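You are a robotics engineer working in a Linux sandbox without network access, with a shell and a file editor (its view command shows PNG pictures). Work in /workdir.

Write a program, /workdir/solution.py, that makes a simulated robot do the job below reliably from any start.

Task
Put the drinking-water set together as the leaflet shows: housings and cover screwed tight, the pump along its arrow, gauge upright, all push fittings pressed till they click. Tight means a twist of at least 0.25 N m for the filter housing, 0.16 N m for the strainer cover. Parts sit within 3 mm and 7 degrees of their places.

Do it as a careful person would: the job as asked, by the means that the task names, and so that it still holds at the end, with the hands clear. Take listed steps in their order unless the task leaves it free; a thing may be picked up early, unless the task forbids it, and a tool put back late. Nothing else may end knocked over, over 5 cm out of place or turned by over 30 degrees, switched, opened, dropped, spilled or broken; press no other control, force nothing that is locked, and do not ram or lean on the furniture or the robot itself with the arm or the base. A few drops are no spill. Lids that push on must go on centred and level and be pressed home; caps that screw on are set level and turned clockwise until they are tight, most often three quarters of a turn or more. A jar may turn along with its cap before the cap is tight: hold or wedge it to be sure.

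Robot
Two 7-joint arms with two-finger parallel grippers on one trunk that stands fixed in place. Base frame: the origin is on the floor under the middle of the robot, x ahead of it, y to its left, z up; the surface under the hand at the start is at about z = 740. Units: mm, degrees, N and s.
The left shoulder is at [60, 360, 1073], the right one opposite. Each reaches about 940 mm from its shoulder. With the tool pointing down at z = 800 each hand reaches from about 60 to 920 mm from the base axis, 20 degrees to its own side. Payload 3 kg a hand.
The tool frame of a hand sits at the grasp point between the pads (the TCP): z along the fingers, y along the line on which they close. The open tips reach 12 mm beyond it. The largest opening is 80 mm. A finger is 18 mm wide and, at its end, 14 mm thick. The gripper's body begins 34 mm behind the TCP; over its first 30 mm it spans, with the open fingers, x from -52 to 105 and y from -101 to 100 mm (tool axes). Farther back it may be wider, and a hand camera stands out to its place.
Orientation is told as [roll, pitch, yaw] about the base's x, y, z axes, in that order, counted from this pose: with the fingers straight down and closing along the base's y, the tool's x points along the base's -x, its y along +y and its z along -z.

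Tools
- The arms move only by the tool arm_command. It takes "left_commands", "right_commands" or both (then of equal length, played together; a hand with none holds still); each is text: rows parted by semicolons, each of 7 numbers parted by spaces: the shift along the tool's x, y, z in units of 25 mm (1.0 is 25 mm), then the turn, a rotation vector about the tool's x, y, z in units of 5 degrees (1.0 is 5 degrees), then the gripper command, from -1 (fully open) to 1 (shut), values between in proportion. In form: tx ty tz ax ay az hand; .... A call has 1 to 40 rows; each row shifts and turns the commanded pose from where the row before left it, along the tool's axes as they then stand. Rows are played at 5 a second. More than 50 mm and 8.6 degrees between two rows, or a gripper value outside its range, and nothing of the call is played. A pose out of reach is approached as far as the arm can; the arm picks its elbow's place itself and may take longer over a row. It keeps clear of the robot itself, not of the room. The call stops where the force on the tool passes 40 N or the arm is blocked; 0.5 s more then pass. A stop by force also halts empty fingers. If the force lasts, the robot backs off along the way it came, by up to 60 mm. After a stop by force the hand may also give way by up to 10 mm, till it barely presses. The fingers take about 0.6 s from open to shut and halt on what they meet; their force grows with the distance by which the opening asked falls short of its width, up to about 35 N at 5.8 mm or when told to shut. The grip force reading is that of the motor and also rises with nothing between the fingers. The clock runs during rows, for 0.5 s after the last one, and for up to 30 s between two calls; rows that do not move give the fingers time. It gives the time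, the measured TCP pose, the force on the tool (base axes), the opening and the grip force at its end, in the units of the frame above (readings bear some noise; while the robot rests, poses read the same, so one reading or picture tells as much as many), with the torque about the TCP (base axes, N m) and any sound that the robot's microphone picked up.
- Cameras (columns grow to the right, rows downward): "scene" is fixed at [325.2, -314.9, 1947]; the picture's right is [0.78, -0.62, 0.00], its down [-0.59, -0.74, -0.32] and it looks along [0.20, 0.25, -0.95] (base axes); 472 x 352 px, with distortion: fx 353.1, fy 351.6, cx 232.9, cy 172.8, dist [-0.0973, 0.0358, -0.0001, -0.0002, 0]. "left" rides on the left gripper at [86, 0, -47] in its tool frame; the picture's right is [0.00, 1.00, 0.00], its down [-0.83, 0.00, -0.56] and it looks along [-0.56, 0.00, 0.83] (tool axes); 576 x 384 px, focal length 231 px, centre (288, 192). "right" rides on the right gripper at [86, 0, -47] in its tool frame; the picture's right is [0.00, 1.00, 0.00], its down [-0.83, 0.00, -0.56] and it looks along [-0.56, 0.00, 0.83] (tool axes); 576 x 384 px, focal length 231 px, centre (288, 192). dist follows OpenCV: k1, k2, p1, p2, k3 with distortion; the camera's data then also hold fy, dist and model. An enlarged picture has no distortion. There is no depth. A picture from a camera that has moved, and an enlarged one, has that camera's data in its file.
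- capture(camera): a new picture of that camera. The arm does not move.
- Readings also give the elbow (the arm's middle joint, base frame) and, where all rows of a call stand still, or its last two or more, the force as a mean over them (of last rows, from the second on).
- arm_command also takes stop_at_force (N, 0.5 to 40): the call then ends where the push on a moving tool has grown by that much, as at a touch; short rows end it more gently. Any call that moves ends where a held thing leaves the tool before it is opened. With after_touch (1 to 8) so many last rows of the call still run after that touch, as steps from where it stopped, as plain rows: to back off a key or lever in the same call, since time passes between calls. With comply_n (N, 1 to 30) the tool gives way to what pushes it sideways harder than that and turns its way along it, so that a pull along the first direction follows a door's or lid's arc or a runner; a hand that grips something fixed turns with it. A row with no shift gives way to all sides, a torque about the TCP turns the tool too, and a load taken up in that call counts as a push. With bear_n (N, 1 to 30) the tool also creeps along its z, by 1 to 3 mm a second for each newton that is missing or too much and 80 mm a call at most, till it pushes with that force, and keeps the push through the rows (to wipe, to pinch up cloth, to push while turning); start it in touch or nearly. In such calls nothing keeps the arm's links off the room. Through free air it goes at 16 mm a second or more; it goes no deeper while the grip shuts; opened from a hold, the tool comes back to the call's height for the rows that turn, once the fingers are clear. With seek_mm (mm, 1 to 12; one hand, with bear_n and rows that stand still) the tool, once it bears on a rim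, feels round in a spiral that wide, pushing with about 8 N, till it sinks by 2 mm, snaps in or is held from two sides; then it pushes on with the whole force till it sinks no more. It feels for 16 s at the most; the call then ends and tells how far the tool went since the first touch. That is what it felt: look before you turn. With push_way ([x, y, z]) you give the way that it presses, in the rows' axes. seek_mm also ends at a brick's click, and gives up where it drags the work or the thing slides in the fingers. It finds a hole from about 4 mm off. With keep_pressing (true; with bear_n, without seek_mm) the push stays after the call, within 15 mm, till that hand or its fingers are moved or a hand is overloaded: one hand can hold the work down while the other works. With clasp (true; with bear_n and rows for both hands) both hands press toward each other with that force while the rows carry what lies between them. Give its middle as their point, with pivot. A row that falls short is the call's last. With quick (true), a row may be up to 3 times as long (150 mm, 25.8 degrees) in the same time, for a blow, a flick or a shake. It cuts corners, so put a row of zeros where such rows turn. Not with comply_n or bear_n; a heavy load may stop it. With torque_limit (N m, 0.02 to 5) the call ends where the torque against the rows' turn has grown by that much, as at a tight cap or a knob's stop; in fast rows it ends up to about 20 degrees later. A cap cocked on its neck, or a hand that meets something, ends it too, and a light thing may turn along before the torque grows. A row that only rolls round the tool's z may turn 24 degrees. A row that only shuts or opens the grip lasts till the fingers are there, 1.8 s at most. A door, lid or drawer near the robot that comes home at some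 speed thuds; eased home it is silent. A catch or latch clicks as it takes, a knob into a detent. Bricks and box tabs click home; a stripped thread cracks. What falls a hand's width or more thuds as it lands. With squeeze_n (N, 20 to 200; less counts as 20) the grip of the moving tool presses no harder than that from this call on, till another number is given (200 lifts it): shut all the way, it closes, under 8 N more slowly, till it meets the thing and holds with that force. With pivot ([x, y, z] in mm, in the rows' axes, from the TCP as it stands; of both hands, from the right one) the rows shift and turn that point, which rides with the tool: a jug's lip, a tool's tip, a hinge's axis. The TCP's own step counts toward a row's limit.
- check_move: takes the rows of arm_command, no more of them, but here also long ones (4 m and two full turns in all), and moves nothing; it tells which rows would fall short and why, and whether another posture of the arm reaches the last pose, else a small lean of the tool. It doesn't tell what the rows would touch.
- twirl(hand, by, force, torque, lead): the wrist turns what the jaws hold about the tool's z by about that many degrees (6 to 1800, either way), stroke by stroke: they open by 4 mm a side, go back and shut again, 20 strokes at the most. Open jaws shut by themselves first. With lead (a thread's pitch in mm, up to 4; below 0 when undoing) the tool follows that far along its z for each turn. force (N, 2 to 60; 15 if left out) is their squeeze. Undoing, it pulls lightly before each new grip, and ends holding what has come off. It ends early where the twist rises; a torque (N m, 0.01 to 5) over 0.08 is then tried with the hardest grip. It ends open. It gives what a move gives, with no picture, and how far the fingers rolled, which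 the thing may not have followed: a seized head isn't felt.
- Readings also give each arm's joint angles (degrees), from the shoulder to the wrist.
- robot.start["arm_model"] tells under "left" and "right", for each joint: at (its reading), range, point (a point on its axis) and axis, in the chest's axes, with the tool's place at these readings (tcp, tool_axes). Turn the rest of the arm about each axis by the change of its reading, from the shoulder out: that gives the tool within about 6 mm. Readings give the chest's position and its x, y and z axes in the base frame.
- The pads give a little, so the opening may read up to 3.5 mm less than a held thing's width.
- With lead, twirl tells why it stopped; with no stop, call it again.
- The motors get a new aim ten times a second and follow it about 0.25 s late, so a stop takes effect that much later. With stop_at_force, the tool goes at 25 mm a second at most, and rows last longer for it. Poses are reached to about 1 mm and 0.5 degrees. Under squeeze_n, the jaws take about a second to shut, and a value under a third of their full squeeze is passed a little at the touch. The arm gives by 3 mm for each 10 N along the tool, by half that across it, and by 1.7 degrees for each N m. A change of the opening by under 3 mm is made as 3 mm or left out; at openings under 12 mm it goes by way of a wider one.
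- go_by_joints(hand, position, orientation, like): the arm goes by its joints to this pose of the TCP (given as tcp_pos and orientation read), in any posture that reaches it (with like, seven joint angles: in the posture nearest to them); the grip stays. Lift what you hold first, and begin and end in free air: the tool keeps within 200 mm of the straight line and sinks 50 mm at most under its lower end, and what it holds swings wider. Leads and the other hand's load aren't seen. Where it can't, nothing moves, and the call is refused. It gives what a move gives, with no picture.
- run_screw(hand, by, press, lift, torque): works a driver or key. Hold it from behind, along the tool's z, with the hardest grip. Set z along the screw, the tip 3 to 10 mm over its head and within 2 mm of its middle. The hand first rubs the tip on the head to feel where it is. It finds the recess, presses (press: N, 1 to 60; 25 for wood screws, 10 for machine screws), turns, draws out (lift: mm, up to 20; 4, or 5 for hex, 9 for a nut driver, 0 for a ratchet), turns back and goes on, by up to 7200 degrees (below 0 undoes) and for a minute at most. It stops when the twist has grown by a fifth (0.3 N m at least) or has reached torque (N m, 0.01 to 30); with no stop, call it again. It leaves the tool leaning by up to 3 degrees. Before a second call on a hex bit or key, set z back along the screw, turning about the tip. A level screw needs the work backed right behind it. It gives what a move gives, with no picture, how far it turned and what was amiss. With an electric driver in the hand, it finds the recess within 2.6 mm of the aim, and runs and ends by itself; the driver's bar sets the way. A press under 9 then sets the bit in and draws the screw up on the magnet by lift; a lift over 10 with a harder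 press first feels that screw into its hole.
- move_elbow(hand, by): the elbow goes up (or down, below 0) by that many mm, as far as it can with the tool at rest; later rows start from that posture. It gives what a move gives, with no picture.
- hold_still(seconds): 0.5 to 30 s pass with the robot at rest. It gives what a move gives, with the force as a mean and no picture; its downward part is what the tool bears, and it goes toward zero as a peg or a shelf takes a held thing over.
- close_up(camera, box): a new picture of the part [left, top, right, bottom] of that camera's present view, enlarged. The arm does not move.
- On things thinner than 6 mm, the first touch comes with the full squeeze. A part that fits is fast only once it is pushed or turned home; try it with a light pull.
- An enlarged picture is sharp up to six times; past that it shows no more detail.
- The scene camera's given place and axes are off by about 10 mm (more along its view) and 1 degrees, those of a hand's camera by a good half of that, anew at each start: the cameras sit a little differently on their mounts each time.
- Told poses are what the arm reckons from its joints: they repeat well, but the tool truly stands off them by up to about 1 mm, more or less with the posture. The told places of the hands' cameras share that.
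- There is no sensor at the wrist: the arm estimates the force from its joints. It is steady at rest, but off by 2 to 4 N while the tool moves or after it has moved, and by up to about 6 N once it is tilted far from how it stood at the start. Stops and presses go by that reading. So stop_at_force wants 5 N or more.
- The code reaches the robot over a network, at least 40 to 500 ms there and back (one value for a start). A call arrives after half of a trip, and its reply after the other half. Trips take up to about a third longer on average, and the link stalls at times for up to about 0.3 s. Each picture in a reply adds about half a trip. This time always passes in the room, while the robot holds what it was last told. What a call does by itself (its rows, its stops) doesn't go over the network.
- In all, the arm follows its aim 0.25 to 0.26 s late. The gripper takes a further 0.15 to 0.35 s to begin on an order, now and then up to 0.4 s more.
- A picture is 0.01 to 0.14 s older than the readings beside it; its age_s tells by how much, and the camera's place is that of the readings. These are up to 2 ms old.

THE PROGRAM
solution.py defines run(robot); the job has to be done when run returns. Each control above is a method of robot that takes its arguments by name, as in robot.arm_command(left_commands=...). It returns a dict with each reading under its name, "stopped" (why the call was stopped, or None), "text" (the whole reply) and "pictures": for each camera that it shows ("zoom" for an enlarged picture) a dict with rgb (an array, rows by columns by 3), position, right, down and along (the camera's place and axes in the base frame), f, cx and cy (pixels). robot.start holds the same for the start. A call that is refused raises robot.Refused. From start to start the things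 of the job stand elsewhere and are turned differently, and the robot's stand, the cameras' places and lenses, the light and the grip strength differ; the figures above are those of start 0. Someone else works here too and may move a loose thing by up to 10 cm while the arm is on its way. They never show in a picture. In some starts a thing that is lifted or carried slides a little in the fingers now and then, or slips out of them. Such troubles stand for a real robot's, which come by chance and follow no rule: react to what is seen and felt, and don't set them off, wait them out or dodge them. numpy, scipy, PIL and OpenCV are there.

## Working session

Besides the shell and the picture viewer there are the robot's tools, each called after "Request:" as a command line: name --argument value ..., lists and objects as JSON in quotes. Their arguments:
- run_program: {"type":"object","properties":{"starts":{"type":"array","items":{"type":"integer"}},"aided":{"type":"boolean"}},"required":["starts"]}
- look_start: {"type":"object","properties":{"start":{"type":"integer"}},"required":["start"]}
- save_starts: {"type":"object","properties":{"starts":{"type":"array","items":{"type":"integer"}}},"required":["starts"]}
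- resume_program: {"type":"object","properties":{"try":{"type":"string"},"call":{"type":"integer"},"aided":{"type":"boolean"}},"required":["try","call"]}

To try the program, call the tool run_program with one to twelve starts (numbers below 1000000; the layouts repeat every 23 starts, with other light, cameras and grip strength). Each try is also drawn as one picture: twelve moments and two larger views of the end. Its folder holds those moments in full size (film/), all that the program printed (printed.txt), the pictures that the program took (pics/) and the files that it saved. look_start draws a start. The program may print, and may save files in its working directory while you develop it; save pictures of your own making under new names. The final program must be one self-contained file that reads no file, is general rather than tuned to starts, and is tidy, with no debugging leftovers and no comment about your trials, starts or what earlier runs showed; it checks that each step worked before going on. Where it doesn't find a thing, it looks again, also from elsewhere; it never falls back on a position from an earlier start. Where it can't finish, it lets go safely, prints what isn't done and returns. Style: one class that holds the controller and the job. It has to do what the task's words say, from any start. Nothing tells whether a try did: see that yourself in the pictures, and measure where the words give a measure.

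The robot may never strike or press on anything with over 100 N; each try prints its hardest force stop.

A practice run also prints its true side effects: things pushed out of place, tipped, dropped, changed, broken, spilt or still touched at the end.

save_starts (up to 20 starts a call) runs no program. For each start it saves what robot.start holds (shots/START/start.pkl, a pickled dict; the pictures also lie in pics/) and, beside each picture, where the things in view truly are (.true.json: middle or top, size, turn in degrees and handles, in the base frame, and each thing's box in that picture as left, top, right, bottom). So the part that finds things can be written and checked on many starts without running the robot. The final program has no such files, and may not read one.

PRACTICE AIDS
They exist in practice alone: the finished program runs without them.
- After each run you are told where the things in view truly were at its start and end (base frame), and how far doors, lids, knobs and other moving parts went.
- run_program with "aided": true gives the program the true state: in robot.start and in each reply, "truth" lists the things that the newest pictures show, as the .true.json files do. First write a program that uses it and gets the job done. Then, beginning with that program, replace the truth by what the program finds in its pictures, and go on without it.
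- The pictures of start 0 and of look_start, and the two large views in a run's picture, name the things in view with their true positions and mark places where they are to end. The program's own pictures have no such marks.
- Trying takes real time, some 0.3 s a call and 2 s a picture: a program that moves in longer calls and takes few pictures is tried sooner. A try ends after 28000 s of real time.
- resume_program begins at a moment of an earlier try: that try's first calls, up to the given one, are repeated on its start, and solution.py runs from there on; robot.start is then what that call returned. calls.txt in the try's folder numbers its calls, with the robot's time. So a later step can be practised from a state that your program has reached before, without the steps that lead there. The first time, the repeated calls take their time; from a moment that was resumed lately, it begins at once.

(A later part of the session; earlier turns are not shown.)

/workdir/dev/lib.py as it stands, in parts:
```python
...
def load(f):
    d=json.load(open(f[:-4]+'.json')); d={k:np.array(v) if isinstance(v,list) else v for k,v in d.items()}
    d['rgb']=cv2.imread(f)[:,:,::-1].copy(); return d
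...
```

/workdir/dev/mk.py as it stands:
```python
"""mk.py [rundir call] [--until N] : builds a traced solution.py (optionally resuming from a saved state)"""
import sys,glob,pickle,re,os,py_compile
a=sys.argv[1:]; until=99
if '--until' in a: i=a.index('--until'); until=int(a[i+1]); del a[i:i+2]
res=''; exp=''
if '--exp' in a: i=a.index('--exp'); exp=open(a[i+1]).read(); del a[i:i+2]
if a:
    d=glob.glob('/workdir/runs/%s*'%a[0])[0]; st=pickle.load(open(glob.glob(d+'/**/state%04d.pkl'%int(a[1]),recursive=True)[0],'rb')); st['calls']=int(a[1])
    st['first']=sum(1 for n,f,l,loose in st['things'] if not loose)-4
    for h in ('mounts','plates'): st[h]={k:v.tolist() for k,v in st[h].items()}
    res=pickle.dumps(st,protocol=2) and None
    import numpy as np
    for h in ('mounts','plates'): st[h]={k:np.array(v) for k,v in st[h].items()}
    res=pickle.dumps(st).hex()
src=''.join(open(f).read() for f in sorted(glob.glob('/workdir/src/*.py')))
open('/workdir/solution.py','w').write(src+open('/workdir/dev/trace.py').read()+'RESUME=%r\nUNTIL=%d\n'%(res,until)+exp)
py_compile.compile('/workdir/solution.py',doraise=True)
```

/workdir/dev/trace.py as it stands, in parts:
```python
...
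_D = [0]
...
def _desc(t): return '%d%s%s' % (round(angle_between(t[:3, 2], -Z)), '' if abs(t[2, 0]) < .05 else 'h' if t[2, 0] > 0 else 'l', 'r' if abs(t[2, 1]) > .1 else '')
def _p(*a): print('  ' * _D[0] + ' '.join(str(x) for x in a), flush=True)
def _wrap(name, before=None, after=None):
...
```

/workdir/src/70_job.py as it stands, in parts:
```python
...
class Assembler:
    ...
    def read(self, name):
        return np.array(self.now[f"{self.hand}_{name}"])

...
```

View /tmp/m.png

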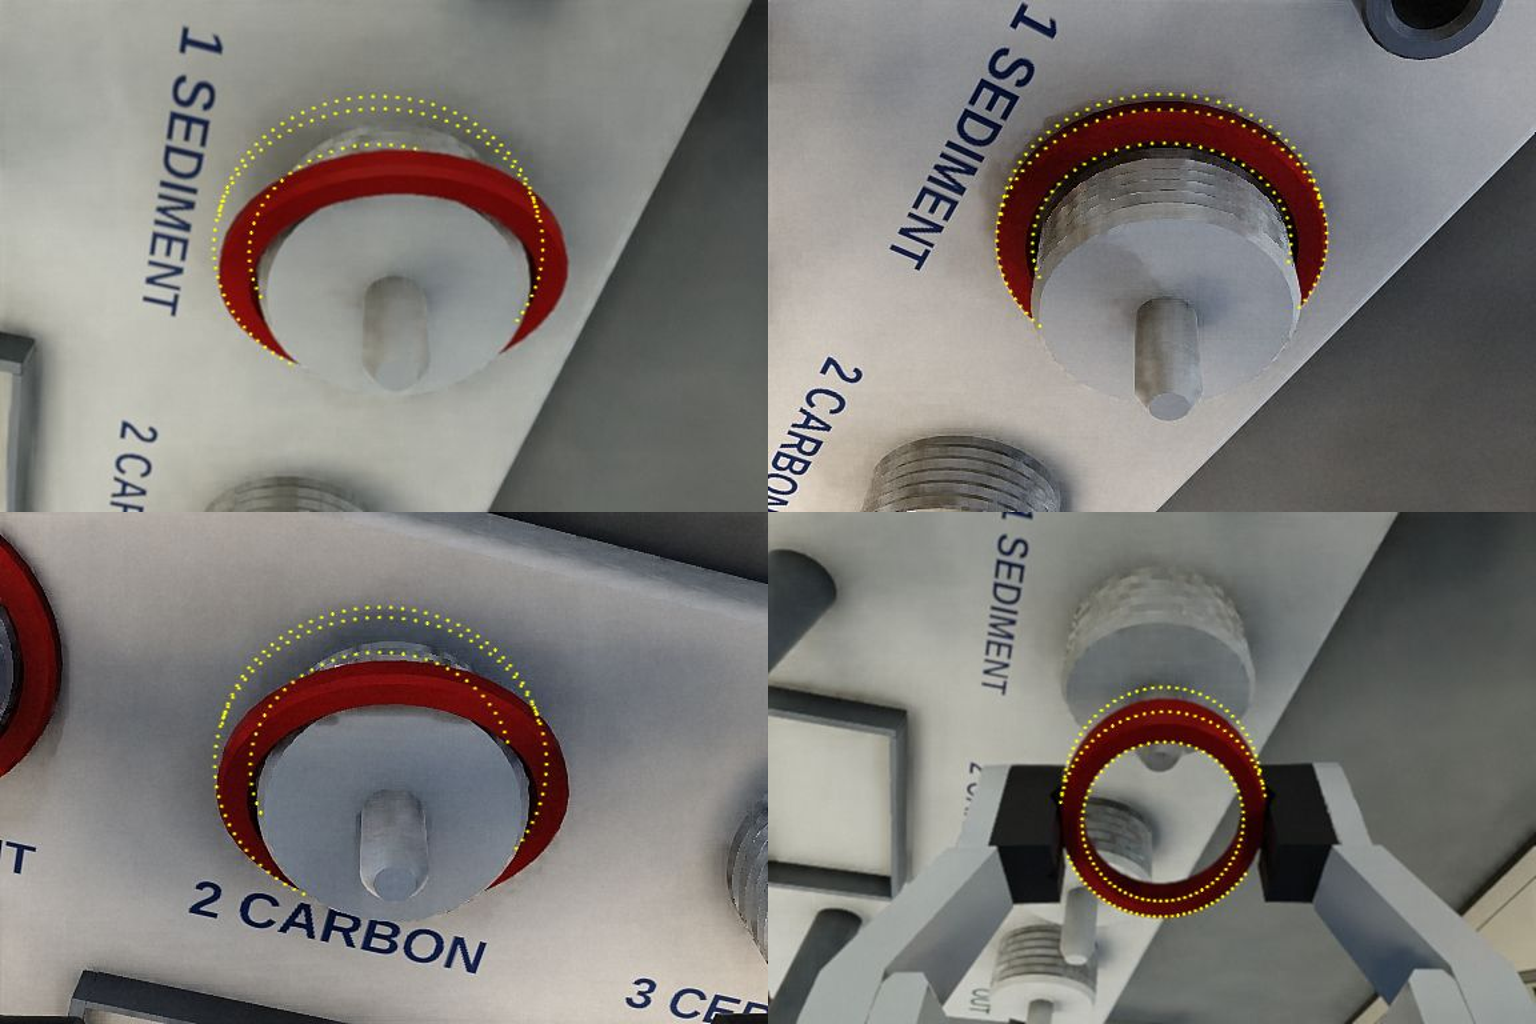

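```bash
cd /workdir && sed -n 48,64p runs/039_start4/calls.txt | cut -c1-300; tail -3 runs/039_start1/printed.txt; cat dev/an.py; cat dev/ed.py; cat dev/lib.py | head -60; ls shots | head -30
```

```text
48 103.8 s arm_command
49 105.2 s arm_command
50 106.7 s arm_command
51 109.4 s go_by_joints
52 111.4 s arm_command
53 111.8 s close_up
54 113.1 s arm_command
55 114.1 s arm_command
56 115.1 s arm_command
57 119.3 s arm_command
58 121.5 s arm_command
59 122.9 s arm_command
60 123.9 s arm_command
61 124.2 s close_up
62 125.7 s arm_command
63 127.3 s arm_command
64 129.8 s go_by_joints
gauge: in place
the set is together
cpu 62 calls 927
"""an.py RUN [start..]: anomalies in the traces"""
import sys,glob,re
for d in sorted(glob.glob('/workdir/runs/%s_start*'%sys.argv[1])):
    if len(sys.argv)>2 and d.split('start')[-1] not in sys.argv[2:]: continue
    print('=====',d); L=open(d+'/printed.txt').read().split('\n'); step=''
    for i,l in enumerate(L):
        s=l.strip(); show=False
        if s.startswith('> mount'): step=' '.join(s.split()[4:6])
        if 'STOP' in s and not re.search('STOP (None|the force on the tool changed|the twist at the wrist rose)',s): show=True; s=re.sub(r' heard None| rolled None','',s)
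        if re.match(r'(< (take|lower|is_seated|mount|screw|press) False|> (seek|shove|replan|look_round|set_down)|< seek|REFUSED|Trace|  File|\w*Error)',s): show=True
        if s and not re.match(r'[<>.]|fit |match |calib|.*: in place',s) and not l.startswith('    '): show=True
        if 'heard' in s and not re.search('heard (None|snap )',s): show=True
        if show: print('%4d [%s] %s'%(i+1,step,s[:190]))
def sub(f,a,b,n=1):
    import glob
    f=glob.glob('/workdir/src/%s*'%f)[0]; s=open(f).read(); assert a in s,(f,a); open(f,'w').write(s.replace(a,b,n))
import glob,json,os,sys,time,pickle
_src=''.join(open(f).read() for f in sorted(glob.glob('/workdir/src/*.py')))
open('/tmp/_built.py','w').write(_src)
exec(compile(_src,'/tmp/_built.py','exec'))
np.set_printoptions(precision=2,suppress=True,linewidth=200)
def load(f):
    d=json.load(open(f[:-4]+'.json')); d={k:np.array(v) if isinstance(v,list) else v for k,v in d.items()}
    d['rgb']=cv2.imread(f)[:,:,::-1].copy(); return d
def overlay(view,items,scale=1,gain=1.0):
    im=cv2.resize(np.clip(view.rgb[:,:,::-1]*gain,0,255).astype('u1'),None,fx=scale,fy=scale,interpolation=cv2.INTER_CUBIC)
    for m,fr in items:
        e=seen_edges(view,m,fr)
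        for s in e.spots: cv2.circle(im,tuple((((s+.5)*scale-.5)*8).round().astype(int).tolist()),6,(0,255,255),-1,cv2.LINE_AA,3)
    return im
def mont(ims,cols,out='/tmp/m.png',scale=1.0):
    ims=[cv2.imread(i) if isinstance(i,str) else i for i in ims]
    h,w=ims[0].shape[:2]
    ims=[cv2.resize(i,(int(w*scale),int(h*scale)),interpolation=cv2.INTER_AREA if scale<1 else cv2.INTER_CUBIC) for i in ims]
    while len(ims)%cols: ims.append(ims[0]*0)
    cv2.imwrite(out,np.vstack([np.hstack(ims[i:i+cols]) for i in range(0,len(ims),cols)]))
def fit_dims(views,build,dims,frame,spread,viewspread=(.5,.5,.5,.1,.1,.1),spans=(4,3,2,1.5,1.2,1),sd=1.5,contrast=12,mountspread=None,fixed=()):
    """dev: fit dimensions, pose, per-view errors"""
    names=[k for k in dims if k not in fixed]; dims=dict(dims); d0=dict(dims); n=len(names)
    groups={}
    gi=[groups.setdefault(tuple(v.told[:3,3].round(-1)),len(groups)) for v in views]
    G=len(groups); x=np.zeros(n+12+6*G)
    sp=np.r_[[sd]*n,np.maximum(spread,1e-3),mountspread or [1e-3]*6,list(viewspread)*G]
    base=[v.camera.copy() for v in views]
    def cam(x,i): return base[i]@nudge(x[n+6:n+12])@nudge(x[n+12+6*gi[i]:n+18+6*gi[i]])
    def fr(x): return shifted(pose(frame[:3,3],turn(x[n+3:n+6])@frame[:3,:3]),x[n:n+3])
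    def mk(x): return build(Record(**{**d0,**{k:d0[k]+x[j] for j,k in enumerate(names)}}))
    for span in spans:
        m=mk(x); ms=[]
        for j in range(n):
            y=x.copy(); y[j]+=1e-4; ms.append(mk(y))
        R=[];Pl=[];W=[];F=[]
        for i,v in enumerate(views):
            v.camera=cam(x,i); f=fr(x); e=seen_edges(v,m,f)
            if len(e.points)<4: continue
            J=np.zeros((len(e.points),len(x))); eye=carry(inverse(f),v.camera[:3,3])
            for j in range(n):
                p=outline(ms[j],eye)[0]
                if len(p)==len(e.keep): J[:,j]=((pixels(v,carry(f,p[e.keep]))-e.spots)*e.normals).sum(1)/e.scale*1e4
            for j in list(range(n,n+12))+list(range(n+12+6*gi[i],n+18+6*gi[i])):
                y=x.copy(); y[j]+=1e-4
                J[:,j]=((pixels(v,carry(fr(y),e.points),cam(y,i))-e.spots)*e.normals).sum(1)/e.scale*1e4
            a,b=find_steps(v,e,span,contrast); R.append(J*sp);Pl.append(a);W.append(b);F.append(np.full(len(a),.5/e.scale))
        R,Pl,W,F=(np.concatenate(q) for q in (R,Pl,W,F)); ch=np.zeros(len(x))
        for w in np.geomspace(span/3,span/6,8):
            w=np.hypot(w,F); l=agreement(Pl,W,R@ch,w[:,None]); s=l/(l.sum(1,keepdims=True)+.25); t=.3/w**2
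            M=R.T@(R*(t*s.sum(1))[:,None])+np.eye(len(x)); ch=np.linalg.solve(M,R.T@(t*(s*Pl).sum(1))-x/sp)
        x=x+ch*sp
    for i,v in enumerate(views): v.camera=cam(x,i)
    sdv=np.sqrt(np.diag(np.linalg.inv(M)))*sp
    print(', '.join('%s=%.2f(%.2f)'%(k,d0[k]+x[j],sdv[j]) for j,k in enumerate(names)))
    print('pose',fr(x)[:3,3],turn_of(fr(x)[:3,:3]),'mount',x[n+6:n+12],'view rms',x[n+12:].reshape(-1,6).std(0),'score',l.max(1).mean())
    return mk(x),fr(x)
def dataset(D):
    d=json.load(open(D+'/data.json')); V={}; Zs=[]
    for l in d['log']:
0
1
10
11
12
13
14
15
16
17
18
19
2
20
21
22
3
4
5
6
7
8
9
```

```bash
cd /workdir && python3 - <<'E'
import pickle,glob,numpy as np
for n in (4,6,8,9,10):
    f=sorted(glob.glob('runs/039_start%d/**/state*.pkl'%n,recursive=True))
    print(n,f[:2])
    if f:
        st=pickle.load(open(f[0],'rb'))
        if n!=6: pickle.dump([(a,b) for a,b,c,d in st['things']],open('dev/found/%d.pkl'%n,'wb'))
E
ls shots/10 shots/10/pics; python3 -c "
import json
d=json.load(open('/workdir/shots/10/pics/000_scene.true.json'))
print(type(d)); 
for t in (d if isinstance(d,list) else d.get('things')): print(str(t)[:220])
"; grep -n "shove\|seek\|match pump" runs/039_start10/printed.txt | cut -c1-220 | head -50
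```

```text
4 ['runs/039_start4/state0036.pkl', 'runs/039_start4/state0188.pkl']
6 ['runs/039_start6/state0032.pkl', 'runs/039_start6/state0057.pkl']
8 ['runs/039_start8/state0034.pkl', 'runs/039_start8/state0058.pkl']
9 ['runs/039_start9/state0032.pkl', 'runs/039_start9/state0052.pkl']
10 ['runs/039_start10/state0028.pkl']
shots/10:
pics
start.pkl

shots/10/pics:
000_left.json
000_left.png
000_left.true.json
000_right.json
000_right.png
000_right.true.json
000_scene.json
000_scene.png
000_scene.true.json
<class 'dict'>
{'name': 'seal ring', 'centre': [573.0, 207.0, 750.0], 'size': [58.0, 57.0, 5.0], 'yaw': -107.0, 'tilt': 0, 'foot_top_z': [748.0, 753.0], 'box': [139, 168, 156, 185]}
{'name': 'white cartridge', 'centre': [482.0, -79.0, 775.0], 'size': [34.0, 34.0, 70.0], 'yaw': -10.0, 'tilt': 0, 'foot_top_z': [740.0, 810.0], 'box': [225, 197, 236, 210]}
{'name': 'seal ring', 'centre': [659.0, 180.0, 750.0], 'size': [58.0, 57.0, 5.0], 'yaw': -107.0, 'tilt': 0, 'foot_top_z': [748.0, 753.0], 'box': [149, 144, 165, 161]}
{'name': 'black cartridge', 'centre': [556.0, -43.0, 775.0], 'size': [34.0, 34.0, 70.0], 'yaw': -139.0, 'tilt': 0, 'foot_top_z': [740.0, 810.0], 'box': [215, 175, 226, 188]}
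{'name': 'seal ring', 'centre': [745.0, 154.0, 750.0], 'size': [58.0, 57.0, 5.0], 'yaw': -107.0, 'tilt': 0, 'foot_top_z': [748.0, 753.0], 'box': [158, 122, 175, 137]}
{'name': 'orange cartridge', 'centre': [647.0, 89.0, 775.0], 'size': [34.0, 34.0, 70.0], 'yaw': -115.0, 'tilt': 0, 'foot_top_z': [740.0, 810.0], 'box': [175, 147, 188, 162]}
{'name': 'strainer mesh', 'centre': [913.0, 142.0, 757.0], 'size': [23.0, 22.0, 34.0], 'yaw': 141.0, 'tilt': 0, 'foot_top_z': [740.0, 774.0], 'box': [168, 80, 176, 90]}
{'name': 'filter housing', 'centre': [819.0, -389.0, 768.0], 'size': [56.0, 56.0, 105.0], 'yaw': -138.0, 'tilt': 90, 'foot_top_z': [740.0, 796.0], 'box': [312, 94, 329, 115]}
{'name': 'filter housing', 'centre': [724.0, -609.0, 768.0], 'size': [56.0, 56.0, 105.0], 'yaw': 143.0, 'tilt': 90, 'foot_top_z': [740.0, 796.0], 'box': [370, 122, 399, 155]}
{'name': 'filter housing', 'centre': [518.0, 351.0, 768.0], 'size': [56.0, 56.0, 105.0], 'yaw': -117.0, 'tilt': 90, 'foot_top_z': [740.0, 796.0], 'box': [98, 186, 121, 206]}
{'name': 'strainer cover', 'centre': [833.0, 224.0, 760.0], 'size': [40.0, 40.0, 56.0], 'yaw': 101.0, 'tilt': 90, 'foot_top_z': [740.0, 780.0], 'box': [139, 99, 157, 112]}
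{'name': 'water pump', 'centre': [939.0, -471.0, 765.0], 'size': [86.0, 44.0, 50.0], 'yaw': -169.0, 'tilt': 0, 'foot_top_z': [740.0, 790.0], 'box': [331, 68, 348, 96]}
{'name': 'link pipe', 'centre': [687.0, -383.0, 748.0], 'size': [71.0, 16.0, 39.0], 'yaw': -12.0, 'tilt': 90, 'foot_top_z': [740.0, 756.0]}
{'name': 'blue hose tail', 'centre': [547.0, -158.0, 749.0], 'size': [18.0, 18.0, 47.0], 'yaw': 171.0, 'tilt': 90, 'foot_top_z': [740.0, 758.0]}
{'name': 'link pipe', 'centre': [434.0, -523.0, 748.0], 'size': [71.0, 16.0, 39.0], 'yaw': 143.0, 'tilt': 90, 'foot_top_z': [740.0, 756.0], 'box': [352, 210, 372, 230]}
{'name': 'green hose tail', 'centre': [401.0, -193.0, 749.0], 'size': [18.0, 18.0, 47.0], 'yaw': -27.0, 'tilt': 90, 'foot_top_z': [740.0, 758.0], 'box': [258, 226, 271, 234]}
9:  match pump 0.40 0.43 True [ 938.7 -471.1  739.6] ax[  0.   0. 100.] yaw-79
45:> shove t=52 c=28 pump right 38r open 80 by [-7.5 39.3  0. ]
48:  > seek t=88 c=36 pump
51:    match pump 0.64 0.44 True [ 938.8 -442.3  739.6] ax[  0.  -0. 100.] yaw-105
52:  < seek False [ 938.8 -442.3  739.6] ax[  0.  -0. 100.] yaw-105
53:< shove [ 938.8 -442.3  739.6] ax[  0.  -0. 100.] yaw-105
54:> shove t=94 c=41 pump right 38h open 80 by [-10.  -38.7   0. ]
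57:  > seek t=113 c=48 pump
60:    match pump 0.60 0.19 False [ 927.8 -462.6  762.4] ax[-24. -96. -16.] yaw-104
61:    match pump 0.60 0.09 False [1057.1 -241.9  740. ] ax[  0.  -0. 100.] yaw179
64:> seek t=148 c=68 pump
67:  match pump 0.74 0.06 False [1056.1 -219.9  740. ] ax[  0.   0. 100.] yaw-179
```

```bash
cd /workdir && cat > /tmp/d.py <<'E'
import json,glob,numpy as np
rows=[]
for n in range(23):
    seen=[]
    for f in glob.glob('shots/%d/pics/*.true.json'%n):
        d=json.load(open(f)); 
        for t in d['things']:
            c=t.get('centre')
            if c and not any(t['name']==a and np.allclose(c,b,atol=2) for a,b in seen):
                seen.append((t['name'],c)); rows.append((n,t['name'],c,t.get('yaw'),min(np.hypot(c[0]-60,c[1]-s) for s in (360,-360))))
    print(n,len(seen),end='; ')
print()
for r in sorted(rows,key=lambda r:-r[4])[:40]: print(r[:4],round(r[4]))
print(np.percentile([r[4] for r in rows],[0,10,50,90,95,99]))
print(min(r[2][0] for r in rows),max(r[2][0] for r in rows),min(r[2][1] for r in rows),max(r[2][1] for r in rows))
E
python3 /tmp/d.py
```

```text
0 16; 1 16; 2 16; 3 16; 4 16; 5 16; 6 16; 7 16; 8 16; 9 16; 10 16; 11 16; 12 16; 13 16; 14 16; 15 16; 16 16; 17 16; 18 16; 19 16; 20 16; 21 16; 22 16; 
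(22, 'filter housing', [953.0, -495.0, 768.0], 12.0) 903
(17, 'filter housing', [958.0, -408.0, 768.0], -21.0) 899
(14, 'water pump', [955.0, -329.0, 765.0], -95.0) 896
(6, 'white cartridge', [947.0, 375.0, 775.0], -104.0) 887
(10, 'water pump', [939.0, -471.0, 765.0], -169.0) 886
(3, 'filter housing', [931.0, -503.0, 768.0], -98.0) 883
(10, 'strainer mesh', [913.0, 142.0, 757.0], 141.0) 880
(8, 'link pipe', [909.0, -588.0, 748.0], -86.0) 879
(3, 'black cartridge', [885.0, 61.0, 775.0], -104.0) 878
(18, 'orange cartridge', [932.0, 355.0, 775.0], 107.0) 872
(22, 'filter housing', [920.0, 216.0, 768.0], -176.0) 872
(16, 'filter housing', [924.0, -421.0, 768.0], 76.0) 866
(22, 'strainer cover', [875.0, -72.0, 760.0], 7.0) 864
(6, 'filter housing', [875.0, 75.0, 768.0], -86.0) 863
(8, 'strainer cover', [879.0, -90.0, 760.0], 112.0) 862
(0, 'filter housing', [918.0, -346.0, 768.0], 166.0) 858
(7, 'filter housing', [915.0, -297.0, 768.0], -8.0) 857
(15, 'filter housing', [837.0, -5.0, 768.0], -95.0) 854
(3, 'strainer mesh', [832.0, -19.0, 757.0], -96.0) 844
(21, 'filter housing', [896.0, 262.0, 768.0], -141.0) 842
(0, 'link pipe', [890.0, -476.0, 748.0], 110.0) 838
(20, 'orange cartridge', [854.0, 123.0, 775.0], -101.0) 829
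(2, 'filter housing', [819.0, -36.0, 768.0], -147.0) 825
(20, 'link pipe', [884.0, -401.0, 748.0], 149.0) 825
(18, 'filter housing', [866.0, -531.0, 768.0], -39.0) 824
(14, 'black cartridge', [824.0, 54.0, 775.0], -50.0) 823
(15, 'filter housing', [881.0, 363.0, 768.0], -135.0) 821
(5, 'link pipe', [820.0, -55.0, 748.0], 89.0) 819
(12, 'filter housing', [816.0, 48.0, 768.0], 98.0) 818
(18, 'filter housing', [802.0, 18.0, 768.0], -91.0) 817
(4, 'filter housing', [875.0, -382.0, 768.0], -104.0) 815
(20, 'filter housing', [812.0, -47.0, 768.0], -118.0) 815
(7, 'filter housing', [872.0, 422.0, 768.0], 113.0) 814
(14, 'white cartridge', [872.0, 299.0, 775.0], 76.0) 814
(11, 'filter housing', [874.0, -377.0, 768.0], 56.0) 814
(4, 'filter housing', [866.0, 267.0, 768.0], 36.0) 811
(8, 'filter housing', [867.0, -398.0, 768.0], -73.0) 808
(11, 'orange cartridge', [862.0, 271.0, 775.0], -64.0) 807
(22, 'link pipe', [854.0, -225.0, 748.0], -64.0) 805
(13, 'water pump', [811.0, -70.0, 765.0], -130.0) 805
[291.75674799 428.38362029 623.23192543 807.21447088 843.17620643
 886.3589959 ]
351.0 958.0 -693.0 547.0
```

```bash
cd /workdir && python3 - <<'E'
s=open('dev/trace.py').read()
s=s.replace("def _p(*a): print('  ' * _D[0] + ' '.join(str(x) for x in a), flush=True)",
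"""import builtins as _b
_LOG = []
def _p(*a):
    with open('trace.txt', 'a') as f: f.write('  ' * _D[0] + ' '.join(str(x) for x in a) + '\\n')
def print(*a):
    with open('trace.txt', 'a') as f: f.write(' '.join(str(x) for x in a) + '\\n')
    if not str(a[0]).endswith('in place'): _b.print(*a)""")
open('dev/trace.py','w').write(s)
s=open('dev/an.py').read().replace("printed.txt","trace.txt"); open('dev/an.py','w').write(s)
E
echo "def experiment(s): pass" > /tmp/e0.py; python3 dev/mk.py --exp /tmp/e0.py
```

```text
(no output)
```

Request:
run_program --starts '[11,14,15,16,17,19,21]'

```text
start 11: the program ran to its end; ended at 47 s after 32 calls; force stops 0; side effects: none; picture: runs/040_start11/film.png
truly, at the start (base frame, mm): seal ring middle [503.0, 308.0, 750.0], turned -93.0 degrees; white cartridge middle [697.0, 140.0, 775.0], turned 90.0 degrees; seal ring middle [593.0, 303.0, 750.0], turned -93.0 degrees; black cartridge middle [587.0, 405.0, 775.0], turned -91.0 degrees; seal ring middle [683.0, 299.0, 750.0], turned -93.0 degrees; orange cartridge middle [862.0, 271.0, 775.0], turned -64.0 degrees; strainer mesh middle [793.0, 268.0, 757.0], turned 143.0 degrees; filter housing middle [819.0, -527.0, 768.0], turned 133.0 degrees; filter housing middle [874.0, -377.0, 768.0], turned 56.0 degrees; filter housing middle [569.0, 206.0, 768.0], turned 149.0 degrees; strainer cover middle [546.0, -17.0, 760.0], turned -98.0 degrees; water pump middle [443.0, -103.0, 765.0], turned -28.0 degrees; link pipe middle [473.0, -550.0, 748.0], turned -99.0 degrees; blue hose tail middle [697.0, -347.0, 749.0], turned -87.0 degrees; link pipe middle [471.0, -227.0, 748.0], turned -25.0 degrees; green hose tail middle [720.0, -427.0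, 749.0], turned 168.0 degrees
truly, at the end (base frame, mm): white cartridge middle [697.0, 140.0, 775.0], turned 90.0 degrees; black cartridge middle [587.0, 405.0, 775.0], turned -91.0 degrees; seal ring middle [683.0, 299.0, 750.0], turned -93.0 degrees; orange cartridge middle [862.0, 271.0, 775.0], turned -64.0 degrees; strainer mesh middle [793.0, 268.0, 757.0], turned 143.0 degrees; filter housing middle [819.0, -527.0, 768.0], turned 133.0 degrees; filter housing middle [874.0, -377.0, 768.0], turned 56.0 degrees; filter housing middle [569.0, 206.0, 768.0], turned 149.0 degrees; strainer cover middle [546.0, -17.0, 760.0], turned -98.0 degrees; water pump middle [443.0, -103.0, 765.0], turned -28.0 degrees; link pipe middle [473.0, -550.0, 748.0], turned -99.0 degrees; blue hose tail middle [697.0, -347.0, 749.0], turned -87.0 degrees; link pipe middle [471.0, -227.0, 748.0], turned -25.0 degrees; green hose tail middle [720.0, -427.0, 749.0], turned 168.0 degrees; pressure gauge middle [653.0, -620.0, 760.0], turned 152.0 degrees; water set leaflet middle [894.0, -31.0, 873.0], turned -80.0 degrees
cpu 19 calls 32

start 14: the program ran to its end; ended at 55 s after 36 calls; force stops 0; side effects: none; picture: runs/040_start14/film.png
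truly, at the start (base frame, mm): seal ring middle [501.0, 312.0, 750.0], turned -71.0 degrees; white cartridge middle [872.0, 299.0, 775.0], turned 76.0 degrees; seal ring middle [586.0, 342.0, 750.0], turned -71.0 degrees; black cartridge middle [824.0, 54.0, 775.0], turned -50.0 degrees; seal ring middle [671.0, 372.0, 750.0], turned -71.0 degrees; orange cartridge middle [564.0, 202.0, 775.0], turned -70.0 degrees; strainer mesh middle [683.0, 191.0, 757.0], turned -42.0 degrees; filter housing middle [834.0, -464.0, 768.0], turned -54.0 degrees; filter housing middle [698.0, -405.0, 768.0], turned 92.0 degrees; filter housing middle [845.0, 423.0, 768.0], turned -109.0 degrees; strainer cover middle [496.0, -3.0, 760.0], turned -150.0 degrees; water pump middle [955.0, -329.0, 765.0], turned -95.0 degrees; link pipe middle [455.0, -96.0, 748.0], turned 170.0 degrees; blue hose tail middle [660.0, -272.0, 749.0], turned 75.0 degrees; link pipe middle [760.0, -285.0, 748.0], turned -33.0 degrees; green hose tail middle [471.0, -486.0, 749.0], turned 79.0 degrees
truly, at the end (base frame, mm): seal ring middle [501.0, 312.0, 750.0], turned -71.0 degrees; white cartridge middle [872.0, 299.0, 775.0], turned 76.0 degrees; seal ring middle [586.0, 342.0, 750.0], turned -71.0 degrees; black cartridge middle [824.0, 54.0, 775.0], turned -50.0 degrees; seal ring middle [671.0, 372.0, 750.0], turned -71.0 degrees; orange cartridge middle [564.0, 202.0, 775.0], turned -70.0 degrees; strainer mesh middle [683.0, 191.0, 757.0], turned -42.0 degrees; filter housing middle [834.0, -464.0, 768.0], turned -54.0 degrees; filter housing middle [698.0, -405.0, 768.0], turned 92.0 degrees; filter housing middle [845.0, 423.0, 768.0], turned -109.0 degrees; strainer cover middle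 [496.0, -3.0, 760.0], turned -150.0 degrees; water pump middle [955.0, -329.0, 765.0], turned -95.0 degrees; link pipe middle [455.0, -96.0, 748.0], turned 170.0 degrees; blue hose tail middle [660.0, -272.0, 749.0], turned 75.0 degrees; link pipe middle [760.0, -285.0, 748.0], turned -33.0 degrees; green hose tail middle [471.0, -486.0, 749.0], turned 79.0 degrees
cpu 18 calls 36

start 15: the program ran to its end; ended at 46 s after 30 calls; force stops 0; side effects: none; picture: runs/040_start15/film.png
truly, at the start (base frame, mm): seal ring middle [597.0, 455.0, 750.0], turned -77.0 degrees; white cartridge middle [846.0, 254.0, 775.0], turned 23.0 degrees; seal ring middle [685.0, 475.0, 750.0], turned -77.0 degrees; black cartridge middle [473.0, 545.0, 775.0], turned -147.0 degrees; seal ring middle [773.0, 494.0, 750.0], turned -77.0 degrees; orange cartridge middle [639.0, 369.0, 775.0], turned -151.0 degrees; strainer mesh middle [848.0, 435.0, 757.0], turned -8.0 degrees; filter housing middle [517.0, -71.0, 768.0], turned -156.0 degrees; filter housing middle [837.0, -5.0, 768.0], turned -95.0 degrees; filter housing middle [881.0, 363.0, 768.0], turned -135.0 degrees; strainer cover middle [714.0, 314.0, 760.0], turned -26.0 degrees; water pump middle [665.0, -455.0, 765.0], turned -130.0 degrees; link pipe middle [814.0, -380.0, 748.0], turned -107.0 degrees; blue hose tail middle [819.0, -119.0, 749.0], turned -25.0 degrees; link pipe middle [728.0, -166.0, 749.0], turned 170.0 degrees; green hose tail middle [424.0, -111.0, 749.0], turned 74.0 degrees
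truly, at the end (base frame, mm): seal ring middle [597.0, 455.0, 750.0], turned -77.0 degrees; white cartridge middle [846.0, 254.0, 775.0], turned 23.0 degrees; seal ring middle [685.0, 475.0, 750.0], turned -77.0 degrees; black cartridge middle [473.0, 545.0, 775.0], turned -147.0 degrees; seal ring middle [773.0, 494.0, 750.0], turned -77.0 degrees; orange cartridge middle [639.0, 369.0, 775.0], turned -151.0 degrees; strainer mesh middle [848.0, 435.0, 757.0], turned -8.0 degrees; filter housing middle [517.0, -71.0, 768.0], turned -156.0 degrees; filter housing middle [837.0, -5.0, 768.0], turned -95.0 degrees; filter housing middle [881.0, 363.0, 768.0], turned -135.0 degrees; strainer cover middle [714.0, 314.0, 760.0], turned -26.0 degrees; water pump middle [665.0, -455.0, 765.0], turned -130.0 degrees; link pipe middle [814.0, -380.0, 748.0], turned -107.0 degrees; blue hose tail middle [819.0, -119.0, 749.0], turned -25.0 degrees; link pipe middle [728.0, -166.0, 749.0], turned 170.0 degrees; green hose tail middle [424.0, -111.0, 749.0], turned 74.0 degrees
cpu 17 calls 30

start 16: the program ran to its end; ended at 51 s after 32 calls; force stops 0; side effects: none; picture: runs/040_start16/film.png
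truly, at the start (base frame, mm): seal ring middle [565.0, 355.0, 750.0], turned -90.0 degrees; white cartridge middle [541.0, 425.0, 775.0], turned -101.0 degrees; seal ring middle [655.0, 355.0, 750.0], turned -90.0 degrees; black cartridge middle [443.0, -27.0, 775.0], turned 78.0 degrees; seal ring middle [745.0, 355.0, 750.0], turned -90.0 degrees; orange cartridge middle [618.0, 190.0, 775.0], turned 137.0 degrees; strainer mesh middle [824.0, 418.0, 757.0], turned -65.0 degrees; filter housing middle [798.0, -320.0, 768.0], turned -67.0 degrees; filter housing middle [924.0, -421.0, 768.0], turned 76.0 degrees; filter housing middle [815.0, 272.0, 768.0], turned -19.0 degrees; strainer cover middle [489.0, 170.0, 760.0], turned -82.0 degrees; water pump middle [407.0, -158.0, 765.0], turned -90.0 degrees; link pipe middle [409.0, -374.0, 748.0], turned 103.0 degrees; blue hose tail middle [536.0, -2.0, 749.0], turned -170.0 degrees; link pipe middle [686.0, -395.0, 748.0], turned -18.0 degrees; green hose tail middle [509.0, -292.0, 749.0], turned 25.0 degrees
truly, at the end (base frame, mm): seal ring middle [565.0, 355.0, 750.0], turned -90.0 degrees; white cartridge middle [541.0, 425.0, 775.0], turned -101.0 degrees; seal ring middle [655.0, 355.0, 750.0], turned -90.0 degrees; black cartridge middle [443.0, -27.0, 775.0], turned 78.0 degrees; seal ring middle [745.0, 355.0, 750.0], turned -90.0 degrees; orange cartridge middle [618.0, 190.0, 775.0], turned 137.0 degrees; strainer mesh middle [824.0, 418.0, 757.0], turned -65.0 degrees; filter housing middle [798.0, -320.0, 768.0], turned -67.0 degrees; filter housing middle [924.0, -421.0, 768.0], turned 76.0 degrees; filter housing middle [815.0, 272.0, 768.0], turned -19.0 degrees; strainer cover middle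 [489.0, 170.0, 760.0], turned -82.0 degrees; water pump middle [407.0, -158.0, 765.0], turned -90.0 degrees; link pipe middle [409.0, -374.0, 748.0], turned 103.0 degrees; blue hose tail middle [536.0, -2.0, 749.0], turned -170.0 degrees; link pipe middle [686.0, -395.0, 748.0], turned -18.0 degrees; green hose tail middle [509.0, -292.0, 749.0], turned 25.0 degrees
cpu 17 calls 32

start 17: the program ran to its end; ended at 72 s after 35 calls; force stops 0; side effects: none; picture: runs/040_start17/film.png
truly, at the start (base frame, mm): seal ring middle [557.0, 268.0, 750.0], turned -95.0 degrees; white cartridge middle [462.0, 19.0, 775.0], turned -175.0 degrees; seal ring middle [646.0, 260.0, 750.0], turned -95.0 degrees; black cartridge middle [469.0, 232.0, 775.0], turned 10.0 degrees; seal ring middle [736.0, 252.0, 750.0], turned -95.0 degrees; orange cartridge middle [532.0, -146.0, 775.0], turned -179.0 degrees; strainer mesh middle [403.0, 42.0, 757.0], turned -111.0 degrees; filter housing middle [958.0, -408.0, 768.0], turned -21.0 degrees; filter housing middle [800.0, -633.0, 768.0], turned -39.0 degrees; filter housing middle [590.0, 147.0, 768.0], turned -168.0 degrees; strainer cover middle [736.0, 369.0, 760.0], turned -149.0 degrees; water pump middle [760.0, -426.0, 765.0], turned 169.0 degrees; link pipe middle [461.0, -364.0, 748.0], turned 170.0 degrees; blue hose tail middle [469.0, -486.0, 749.0], turned -91.0 degrees; link pipe middle [685.0, -562.0, 748.0], turned 139.0 degrees; green hose tail middle [455.0, -148.0, 749.0], turned -59.0 degrees
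truly, at the end (base frame, mm): seal ring middle [557.0, 268.0, 750.0], turned -95.0 degrees; white cartridge middle [462.0, 19.0, 775.0], turned -175.0 degrees; seal ring middle [646.0, 260.0, 750.0], turned -95.0 degrees; black cartridge middle [469.0, 232.0, 775.0], turned 10.0 degrees; seal ring middle [736.0, 252.0, 750.0], turned -95.0 degrees; orange cartridge middle [532.0, -146.0, 775.0], turned -179.0 degrees; strainer mesh middle [403.0, 42.0, 757.0], turned -111.0 degrees; filter housing middle [958.0, -408.0, 768.0], turned -21.0 degrees; filter housing middle [800.0, -633.0, 768.0], turned -39.0 degrees; filter housing middle [590.0, 147.0, 768.0], turned -168.0 degrees; strainer cover middle [736.0, 369.0, 760.0], turned -149.0 degrees; water pump middle [760.0, -426.0, 765.0], turned 169.0 degrees; link pipe middle [461.0, -364.0, 748.0], turned 170.0 degrees; blue hose tail middle [469.0, -486.0, 749.0], turned -91.0 degrees; link pipe middle [685.0, -562.0, 748.0], turned 139.0 degrees; green hose tail middle [455.0, -148.0, 749.0], turned -59.0 degrees
cpu 18 calls 35

start 19: the program ran to its end; ended at 39 s after 25 calls; force stops 0; side effects: none; picture: runs/040_start19/film.png
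truly, at the start (base frame, mm): seal ring middle [575.0, 188.0, 750.0], turned -94.0 degrees; white cartridge middle [778.0, -179.0, 775.0], turned 65.0 degrees; seal ring middle [665.0, 182.0, 750.0], turned -94.0 degrees; black cartridge middle [479.0, 207.0, 775.0], turned 172.0 degrees; seal ring middle [755.0, 177.0, 750.0], turned -94.0 degrees; orange cartridge middle [481.0, -149.0, 775.0], turned 53.0 degrees; strainer mesh middle [734.0, 77.0, 757.0], turned 101.0 degrees; filter housing middle [784.0, -432.0, 768.0], turned 156.0 degrees; filter housing middle [740.0, -671.0, 768.0], turned -73.0 degrees; filter housing middle [434.0, -30.0, 768.0], turned 173.0 degrees; strainer cover middle [709.0, 12.0, 760.0], turned 123.0 degrees; water pump middle [695.0, -552.0, 765.0], turned -85.0 degrees; link pipe middle [471.0, -371.0, 748.0], turned 149.0 degrees; blue hose tail middle [652.0, -442.0, 752.0], turned -77.0 degrees; link pipe middle [443.0, -586.0, 748.0], turned 75.0 degrees; green hose tail middle [808.0, -373.0, 749.0], turned -13.0 degrees
truly, at the end (base frame, mm): seal ring middle [575.0, 188.0, 750.0], turned -94.0 degrees; white cartridge middle [778.0, -179.0, 775.0], turned 65.0 degrees; seal ring middle [665.0, 182.0, 750.0], turned -94.0 degrees; black cartridge middle [479.0, 207.0, 775.0], turned 172.0 degrees; seal ring middle [755.0, 177.0, 750.0], turned -94.0 degrees; orange cartridge middle [481.0, -149.0, 775.0], turned 53.0 degrees; strainer mesh middle [734.0, 77.0, 757.0], turned 101.0 degrees; filter housing middle [784.0, -432.0, 768.0], turned 156.0 degrees; filter housing middle [740.0, -671.0, 768.0], turned -73.0 degrees; filter housing middle [434.0, -30.0, 768.0], turned 173.0 degrees; strainer cover middle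 [709.0, 12.0, 760.0], turned 123.0 degrees; water pump middle [695.0, -552.0, 765.0], turned -85.0 degrees; link pipe middle [471.0, -371.0, 748.0], turned 149.0 degrees; blue hose tail middle [652.0, -442.0, 752.0], turned -77.0 degrees; link pipe middle [443.0, -586.0, 748.0], turned 75.0 degrees; green hose tail middle [808.0, -373.0, 749.0], turned -13.0 degrees
Traceback (most recent call last):
  File "solution.py", line 1777, in run
    if 'experiment' in globals(): s.survey(); experiment(s)
                                  ~~~~~~~~^^
  File "solution.py", line 1695, in new
    try: r = old(s, *a, **k)
             ~~~^^^^^^^^^^^^
  File "solution.py", line 1332, in survey
    views += self.prepare(self.look_round(hit.frame[:3, 3]))
                          ~~~~~~~~~~~~~~~^^^^^^^^^^^^^^^^^^
  File "solution.py", line 1695, in new
    try: r = old(s, *a, **k)
             ~~~^^^^^^^^^^^^
  File "solution.py", line 1288, in look_round
    number = self.go_to_best(tools, 80.0, self.others(), extras)
  File "solution.py", line 1222, in go_to_best
    raise RuntimeError("there is no room for the hand")
RuntimeError: there is no room for the hand

cpu 9 calls 25

start 21: the program ran to its end; ended at 53 s after 32 calls; force stops 0; side effects: none; picture: runs/040_start21/film.png
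truly, at the start (base frame, mm): seal ring middle [566.0, 323.0, 750.0], turned -94.0 degrees; white cartridge middle [467.0, 44.0, 775.0], turned 52.0 degrees; seal ring middle [656.0, 316.0, 750.0], turned -94.0 degrees; black cartridge middle [796.0, 79.0, 775.0], turned 82.0 degrees; seal ring middle [746.0, 309.0, 750.0], turned -94.0 degrees; orange cartridge middle [797.0, 190.0, 775.0], turned 73.0 degrees; strainer mesh middle [589.0, 165.0, 757.0], turned -54.0 degrees; filter housing middle [839.0, -347.0, 768.0], turned -78.0 degrees; filter housing middle [659.0, -557.0, 768.0], turned -21.0 degrees; filter housing middle [896.0, 262.0, 768.0], turned -141.0 degrees; strainer cover middle [787.0, -33.0, 760.0], turned 11.0 degrees; water pump middle [732.0, -343.0, 765.0], turned -137.0 degrees; link pipe middle [465.0, -116.0, 748.0], turned 9.0 degrees; blue hose tail middle [553.0, -83.0, 749.0], turned -32.0 degrees; link pipe middle [381.0, -192.0, 748.0], turned -148.0 degrees; green hose tail middle [746.0, -462.0, 749.0], turned 159.0 degrees
truly, at the end (base frame, mm): seal ring middle [566.0, 323.0, 750.0], turned -94.0 degrees; white cartridge middle [467.0, 44.0, 775.0], turned 52.0 degrees; seal ring middle [656.0, 316.0, 750.0], turned -94.0 degrees; black cartridge middle [796.0, 79.0, 775.0], turned 82.0 degrees; seal ring middle [746.0, 309.0, 750.0], turned -94.0 degrees; orange cartridge middle [797.0, 190.0, 775.0], turned 73.0 degrees; strainer mesh middle [589.0, 165.0, 757.0], turned -54.0 degrees; filter housing middle [839.0, -347.0, 768.0], turned -78.0 degrees; filter housing middle [659.0, -557.0, 768.0], turned -21.0 degrees; filter housing middle [896.0, 262.0, 768.0], turned -141.0 degrees; strainer cover middle [787.0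, -33.0, 760.0], turned 11.0 degrees; water pump middle [732.0, -343.0, 765.0], turned -137.0 degrees; link pipe middle [465.0, -116.0, 748.0], turned 9.0 degrees; blue hose tail middle [553.0, -83.0, 749.0], turned -32.0 degrees; link pipe middle [381.0, -192.0, 748.0], turned -148.0 degrees; green hose tail middle [746.0, -462.0, 749.0], turned 159.0 degrees
cpu 18 calls 32
```

```bash
cd /workdir && cat runs/040_start19/trace.txt | cut -c1-200; for n in 11 14 15 16 17 21; do echo == $n; grep -c . runs/040_start$n/trace.txt; grep "match\|look_r\|calib" runs/040_start$n/trace.txt | awk '{print}' | grep -v "True" | cut -c1-160; grep "None" runs/040_start$n/trace.txt | cut -c1-100; done; python3 - <<'E'
import pickle,glob,numpy as np
for n in (11,14,15,16,17,21):
    f=sorted(glob.glob('/workdir/runs/040_start%d/**/state*.pkl'%n,recursive=True))
    st=pickle.load(open(f[0],'rb'))
    pickle.dump([(a,b) for a,b,c,d in st['things']],open('/workdir/dev/found/%d.pkl'%n,'wb'))
E
ls dev/found; ls runs/040_start19/pics
```

```text
> survey t=0 c=0 
  calibrate 7 (np.float64(0.5881358342630846), array([-0.2,  1.6,  0.2, -0. ,  0.2, -0.3,  2. , -1.9,  3.4, -0.2, -0.1,  0.2]), array([0.1, 0.1, 0.2, 0. , 0. , 0. , 0.1, 0.2, 0.1, 0. , 0. , 0. ]))
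  calibrate 3 (np.float64(0.5198135565890349), array([-0.5,  1.2, -0.4, -0. ,  0.2, -0.2, -0.1, -5.3,  4.3, -0.3, -0. , -0.1]), array([0.3, 0.5, 0.4, 0.1, 0.1, 0.1, 0.4, 0.6, 0.4, 0.1, 0.1, 0. ]))
  match board 0.88 0.84 True [ 580.9 -588.4  740.5] ax[  0.   0. 100.] yaw0
  match seal ring 0.72 0.74 True [574.6 187.9 747.7] ax[ -0.   0. 100.] yaw0
  match seal ring 0.75 0.70 True [664.4 182.4 747.7] ax[  0.   0. 100.] yaw0
  match seal ring 0.72 0.63 True [754.6 176.9 747.4] ax[  0.   0. 100.] yaw2
  match rack 0.28 0.64 True [662.9 183.2 739.8] ax[ -0.  -0. 100.] yaw176
  match pump 0.54 0.55 True [ 694.3 -551.7  739.9] ax[ -0.   0. 100.] yaw4
  match black cartridge 0.73 0.82 True [478.8 207.5 740.1] ax[ -0.  -0. 100.] yaw8
  match orange cartridge 0.42 0.81 True [ 480.1 -148.5  740.1] ax[ -0.  -0. 100.] yaw19
  match link pipe 0.38 0.51 True [ 460.4 -387.7  748. ] ax[52. 85.  0.] yaw70
  match link pipe 0.36 0.51 True [ 424.1 -581.1  748.1] ax[ 97. -25.  -0.] yaw-137
  match blue hose tail 0.37 0.16 False [ 946.  -955.1  748.9] ax[99. 17. -0.] yaw-171
  > look_round t=39 c=25 [ 946.  -955.1  748.9]
Traceback (most recent call last):
  File "solution.py", line 1777, in run
    if 'experiment' in globals(): s.survey(); experiment(s)
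                                  ~~~~~~~~^^
  File "solution.py", line 1695, in new
    try: r = old(s, *a, **k)
             ~~~^^^^^^^^^^^^
  File "solution.py", line 1332, in survey
    views += self.prepare(self.look_round(hit.frame[:3, 3]))
                          ~~~~~~~~~~~~~~~^^^^^^^^^^^^^^^^^^
  File "solution.py", line 1695, in new
    try: r = old(s, *a, **k)
             ~~~^^^^^^^^^^^^
  File "solution.py", line 1288, in look_round
    number = self.go_to_best(tools, 80.0, self.others(), extras)
  File "solution.py", line 1222, in go_to_best
    raise RuntimeError("there is no room for the hand")
RuntimeError: there is no room for the hand

cpu 9 calls 25
== 11
45
  calibrate 7 (np.float64(0.557732865312556), array([-2.4,  3. ,  0.9, -0. ,  0.1, -0.4,  5. ,  0.1, -5.7,  0. , -0.2,  0.4]), array([0.1, 0.1, 0.2, 0. , 0.1, 0
  calibrate 7 (np.float64(0.5638525025915129), array([-2.7,  3.1,  0.3,  0. ,  0.1, -0.3,  6.6,  2.4,  2.7, -0.2,  0.6, -0. ]), array([0.1, 0.1, 0.2, 0. , 0.1, 
== 14
47
  calibrate 7 (np.float64(0.5594892647219347), array([ 3.8,  2.8,  0.7, -0.1,  0.2,  0.1,  4.6,  4.1,  2.9,  0.1, -0.4, -0.3]), array([0.1, 0.1, 0.2, 0. , 0.1, 
  calibrate 7 (np.float64(0.4901018017408148), array([ 5.2,  3. ,  0.5,  0. , -0. ,  0.2, -2.7, -2.1,  2.1, -0.2, -0.3, -0.1]), array([0.1, 0.1, 0.2, 0. , 0.1, 
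  match rack 0.18 0.58 False [593.4 344.6 740.1] ax[  0.  -0. 100.] yaw19
  > look_round t=46 c=32 [593.4 344.6 740.1]
  match rack 0.23 0.51 False [601.1 347.4 740.2] ax[  0.   0. 100.] yaw19
    rack None
== 15
45
  calibrate 6 (np.float64(0.5255677672122896), array([ 4.6, -2.6,  0.4, -0. ,  0.1, -0.7,  0. ,  5.6, -5.1,  0.1, -0.3,  0.6]), array([0.1, 0.1, 0.3, 0. , 0.1, 
  calibrate 7 (np.float64(0.5422664465297667), array([ 5. , -2.1, -0.1, -0. ,  0.1, -0.6,  2.1, -1.3, -3. ,  0. , -0.3, -0.2]), array([0.1, 0.1, 0.2, 0. , 0. , 
== 16
45
  calibrate 7 (np.float64(0.48190445857795877), array([ 0.9, -0.1,  0.7,  0. ,  0.1, -0.2,  0.9,  2.5, -4.5, -0. , -0.2,  0.1]), array([0.1, 0.1, 0.2, 0. , 0.1,
  calibrate 7 (np.float64(0.5196760628485844), array([ 0.2,  0.8,  1. ,  0. ,  0.1,  0. ,  1.4,  0.5, -2.9,  0.2,  0. , -0.2]), array([0.1, 0.1, 0.2, 0. , 0.1, 
== 17
47
  calibrate 7 (np.float64(0.5061656858189068), array([ 4.6, -1.5, -1.4,  0.1, -0. , -0.1, -5.4,  0.2,  6.8, -0.3,  0.4,  0.3]), array([0.1, 0.1, 0.2, 0. , 0.1, 
  calibrate 6 (np.float64(0.5607888015125789), array([ 3.3, -2. ,  0.4,  0. ,  0.2, -0.1,  7.8,  0.3, -9.3,  0.2,  0.7,  0.5]), array([0.1, 0.1, 0.2, 0. , 0.1, 
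  match filter housing 0.37 0.30 False [ 999.6 -374.6  768. ] ax[-73. -69.  -0.] yaw43
  > look_round t=52 c=30 [ 999.6 -374.6  768. ]
== 21
45
  calibrate 7 (np.float64(0.5628572214476686), array([ 4.9, -8.4,  0.6,  0. ,  0.1, -0.1, -4.4,  2.9, -1.9, -0.2, -0.7, -0.2]), array([0.1, 0.1, 0.2, 0. , 0.1, 
  calibrate 7 (np.float64(0.5329998860634169), array([ 5.1, -8.2,  0.4,  0.1,  0.2,  0.1,  3.3, -4.1, -3. , -0.1, -0.8,  0.3]), array([0.1, 0.1, 0.2, 0. , 0.1, 
1.pkl
10.pkl
11.pkl
12.pkl
13.pkl
14.pkl
15.pkl
16.pkl
17.pkl
18.pkl
2.pkl
20.pkl
21.pkl
22.pkl
3.pkl
4.pkl
5.pkl
6.pkl
7.pkl
8.pkl
9.pkl
000_left.json
000_left.png
000_right.json
000_right.png
000_scene.json
000_scene.png
003_right.json
003_right.png
006_right.json
006_right.png
008_right.json
008_right.png
010_right.json
010_right.png
014_right.json
014_right.png
016_right.json
016_right.png
019_right.json
019_right.png
021_right.json
021_right.png
025_left.json
025_left.png
028_left.json
028_left.png
030_left.json
030_left.png
```

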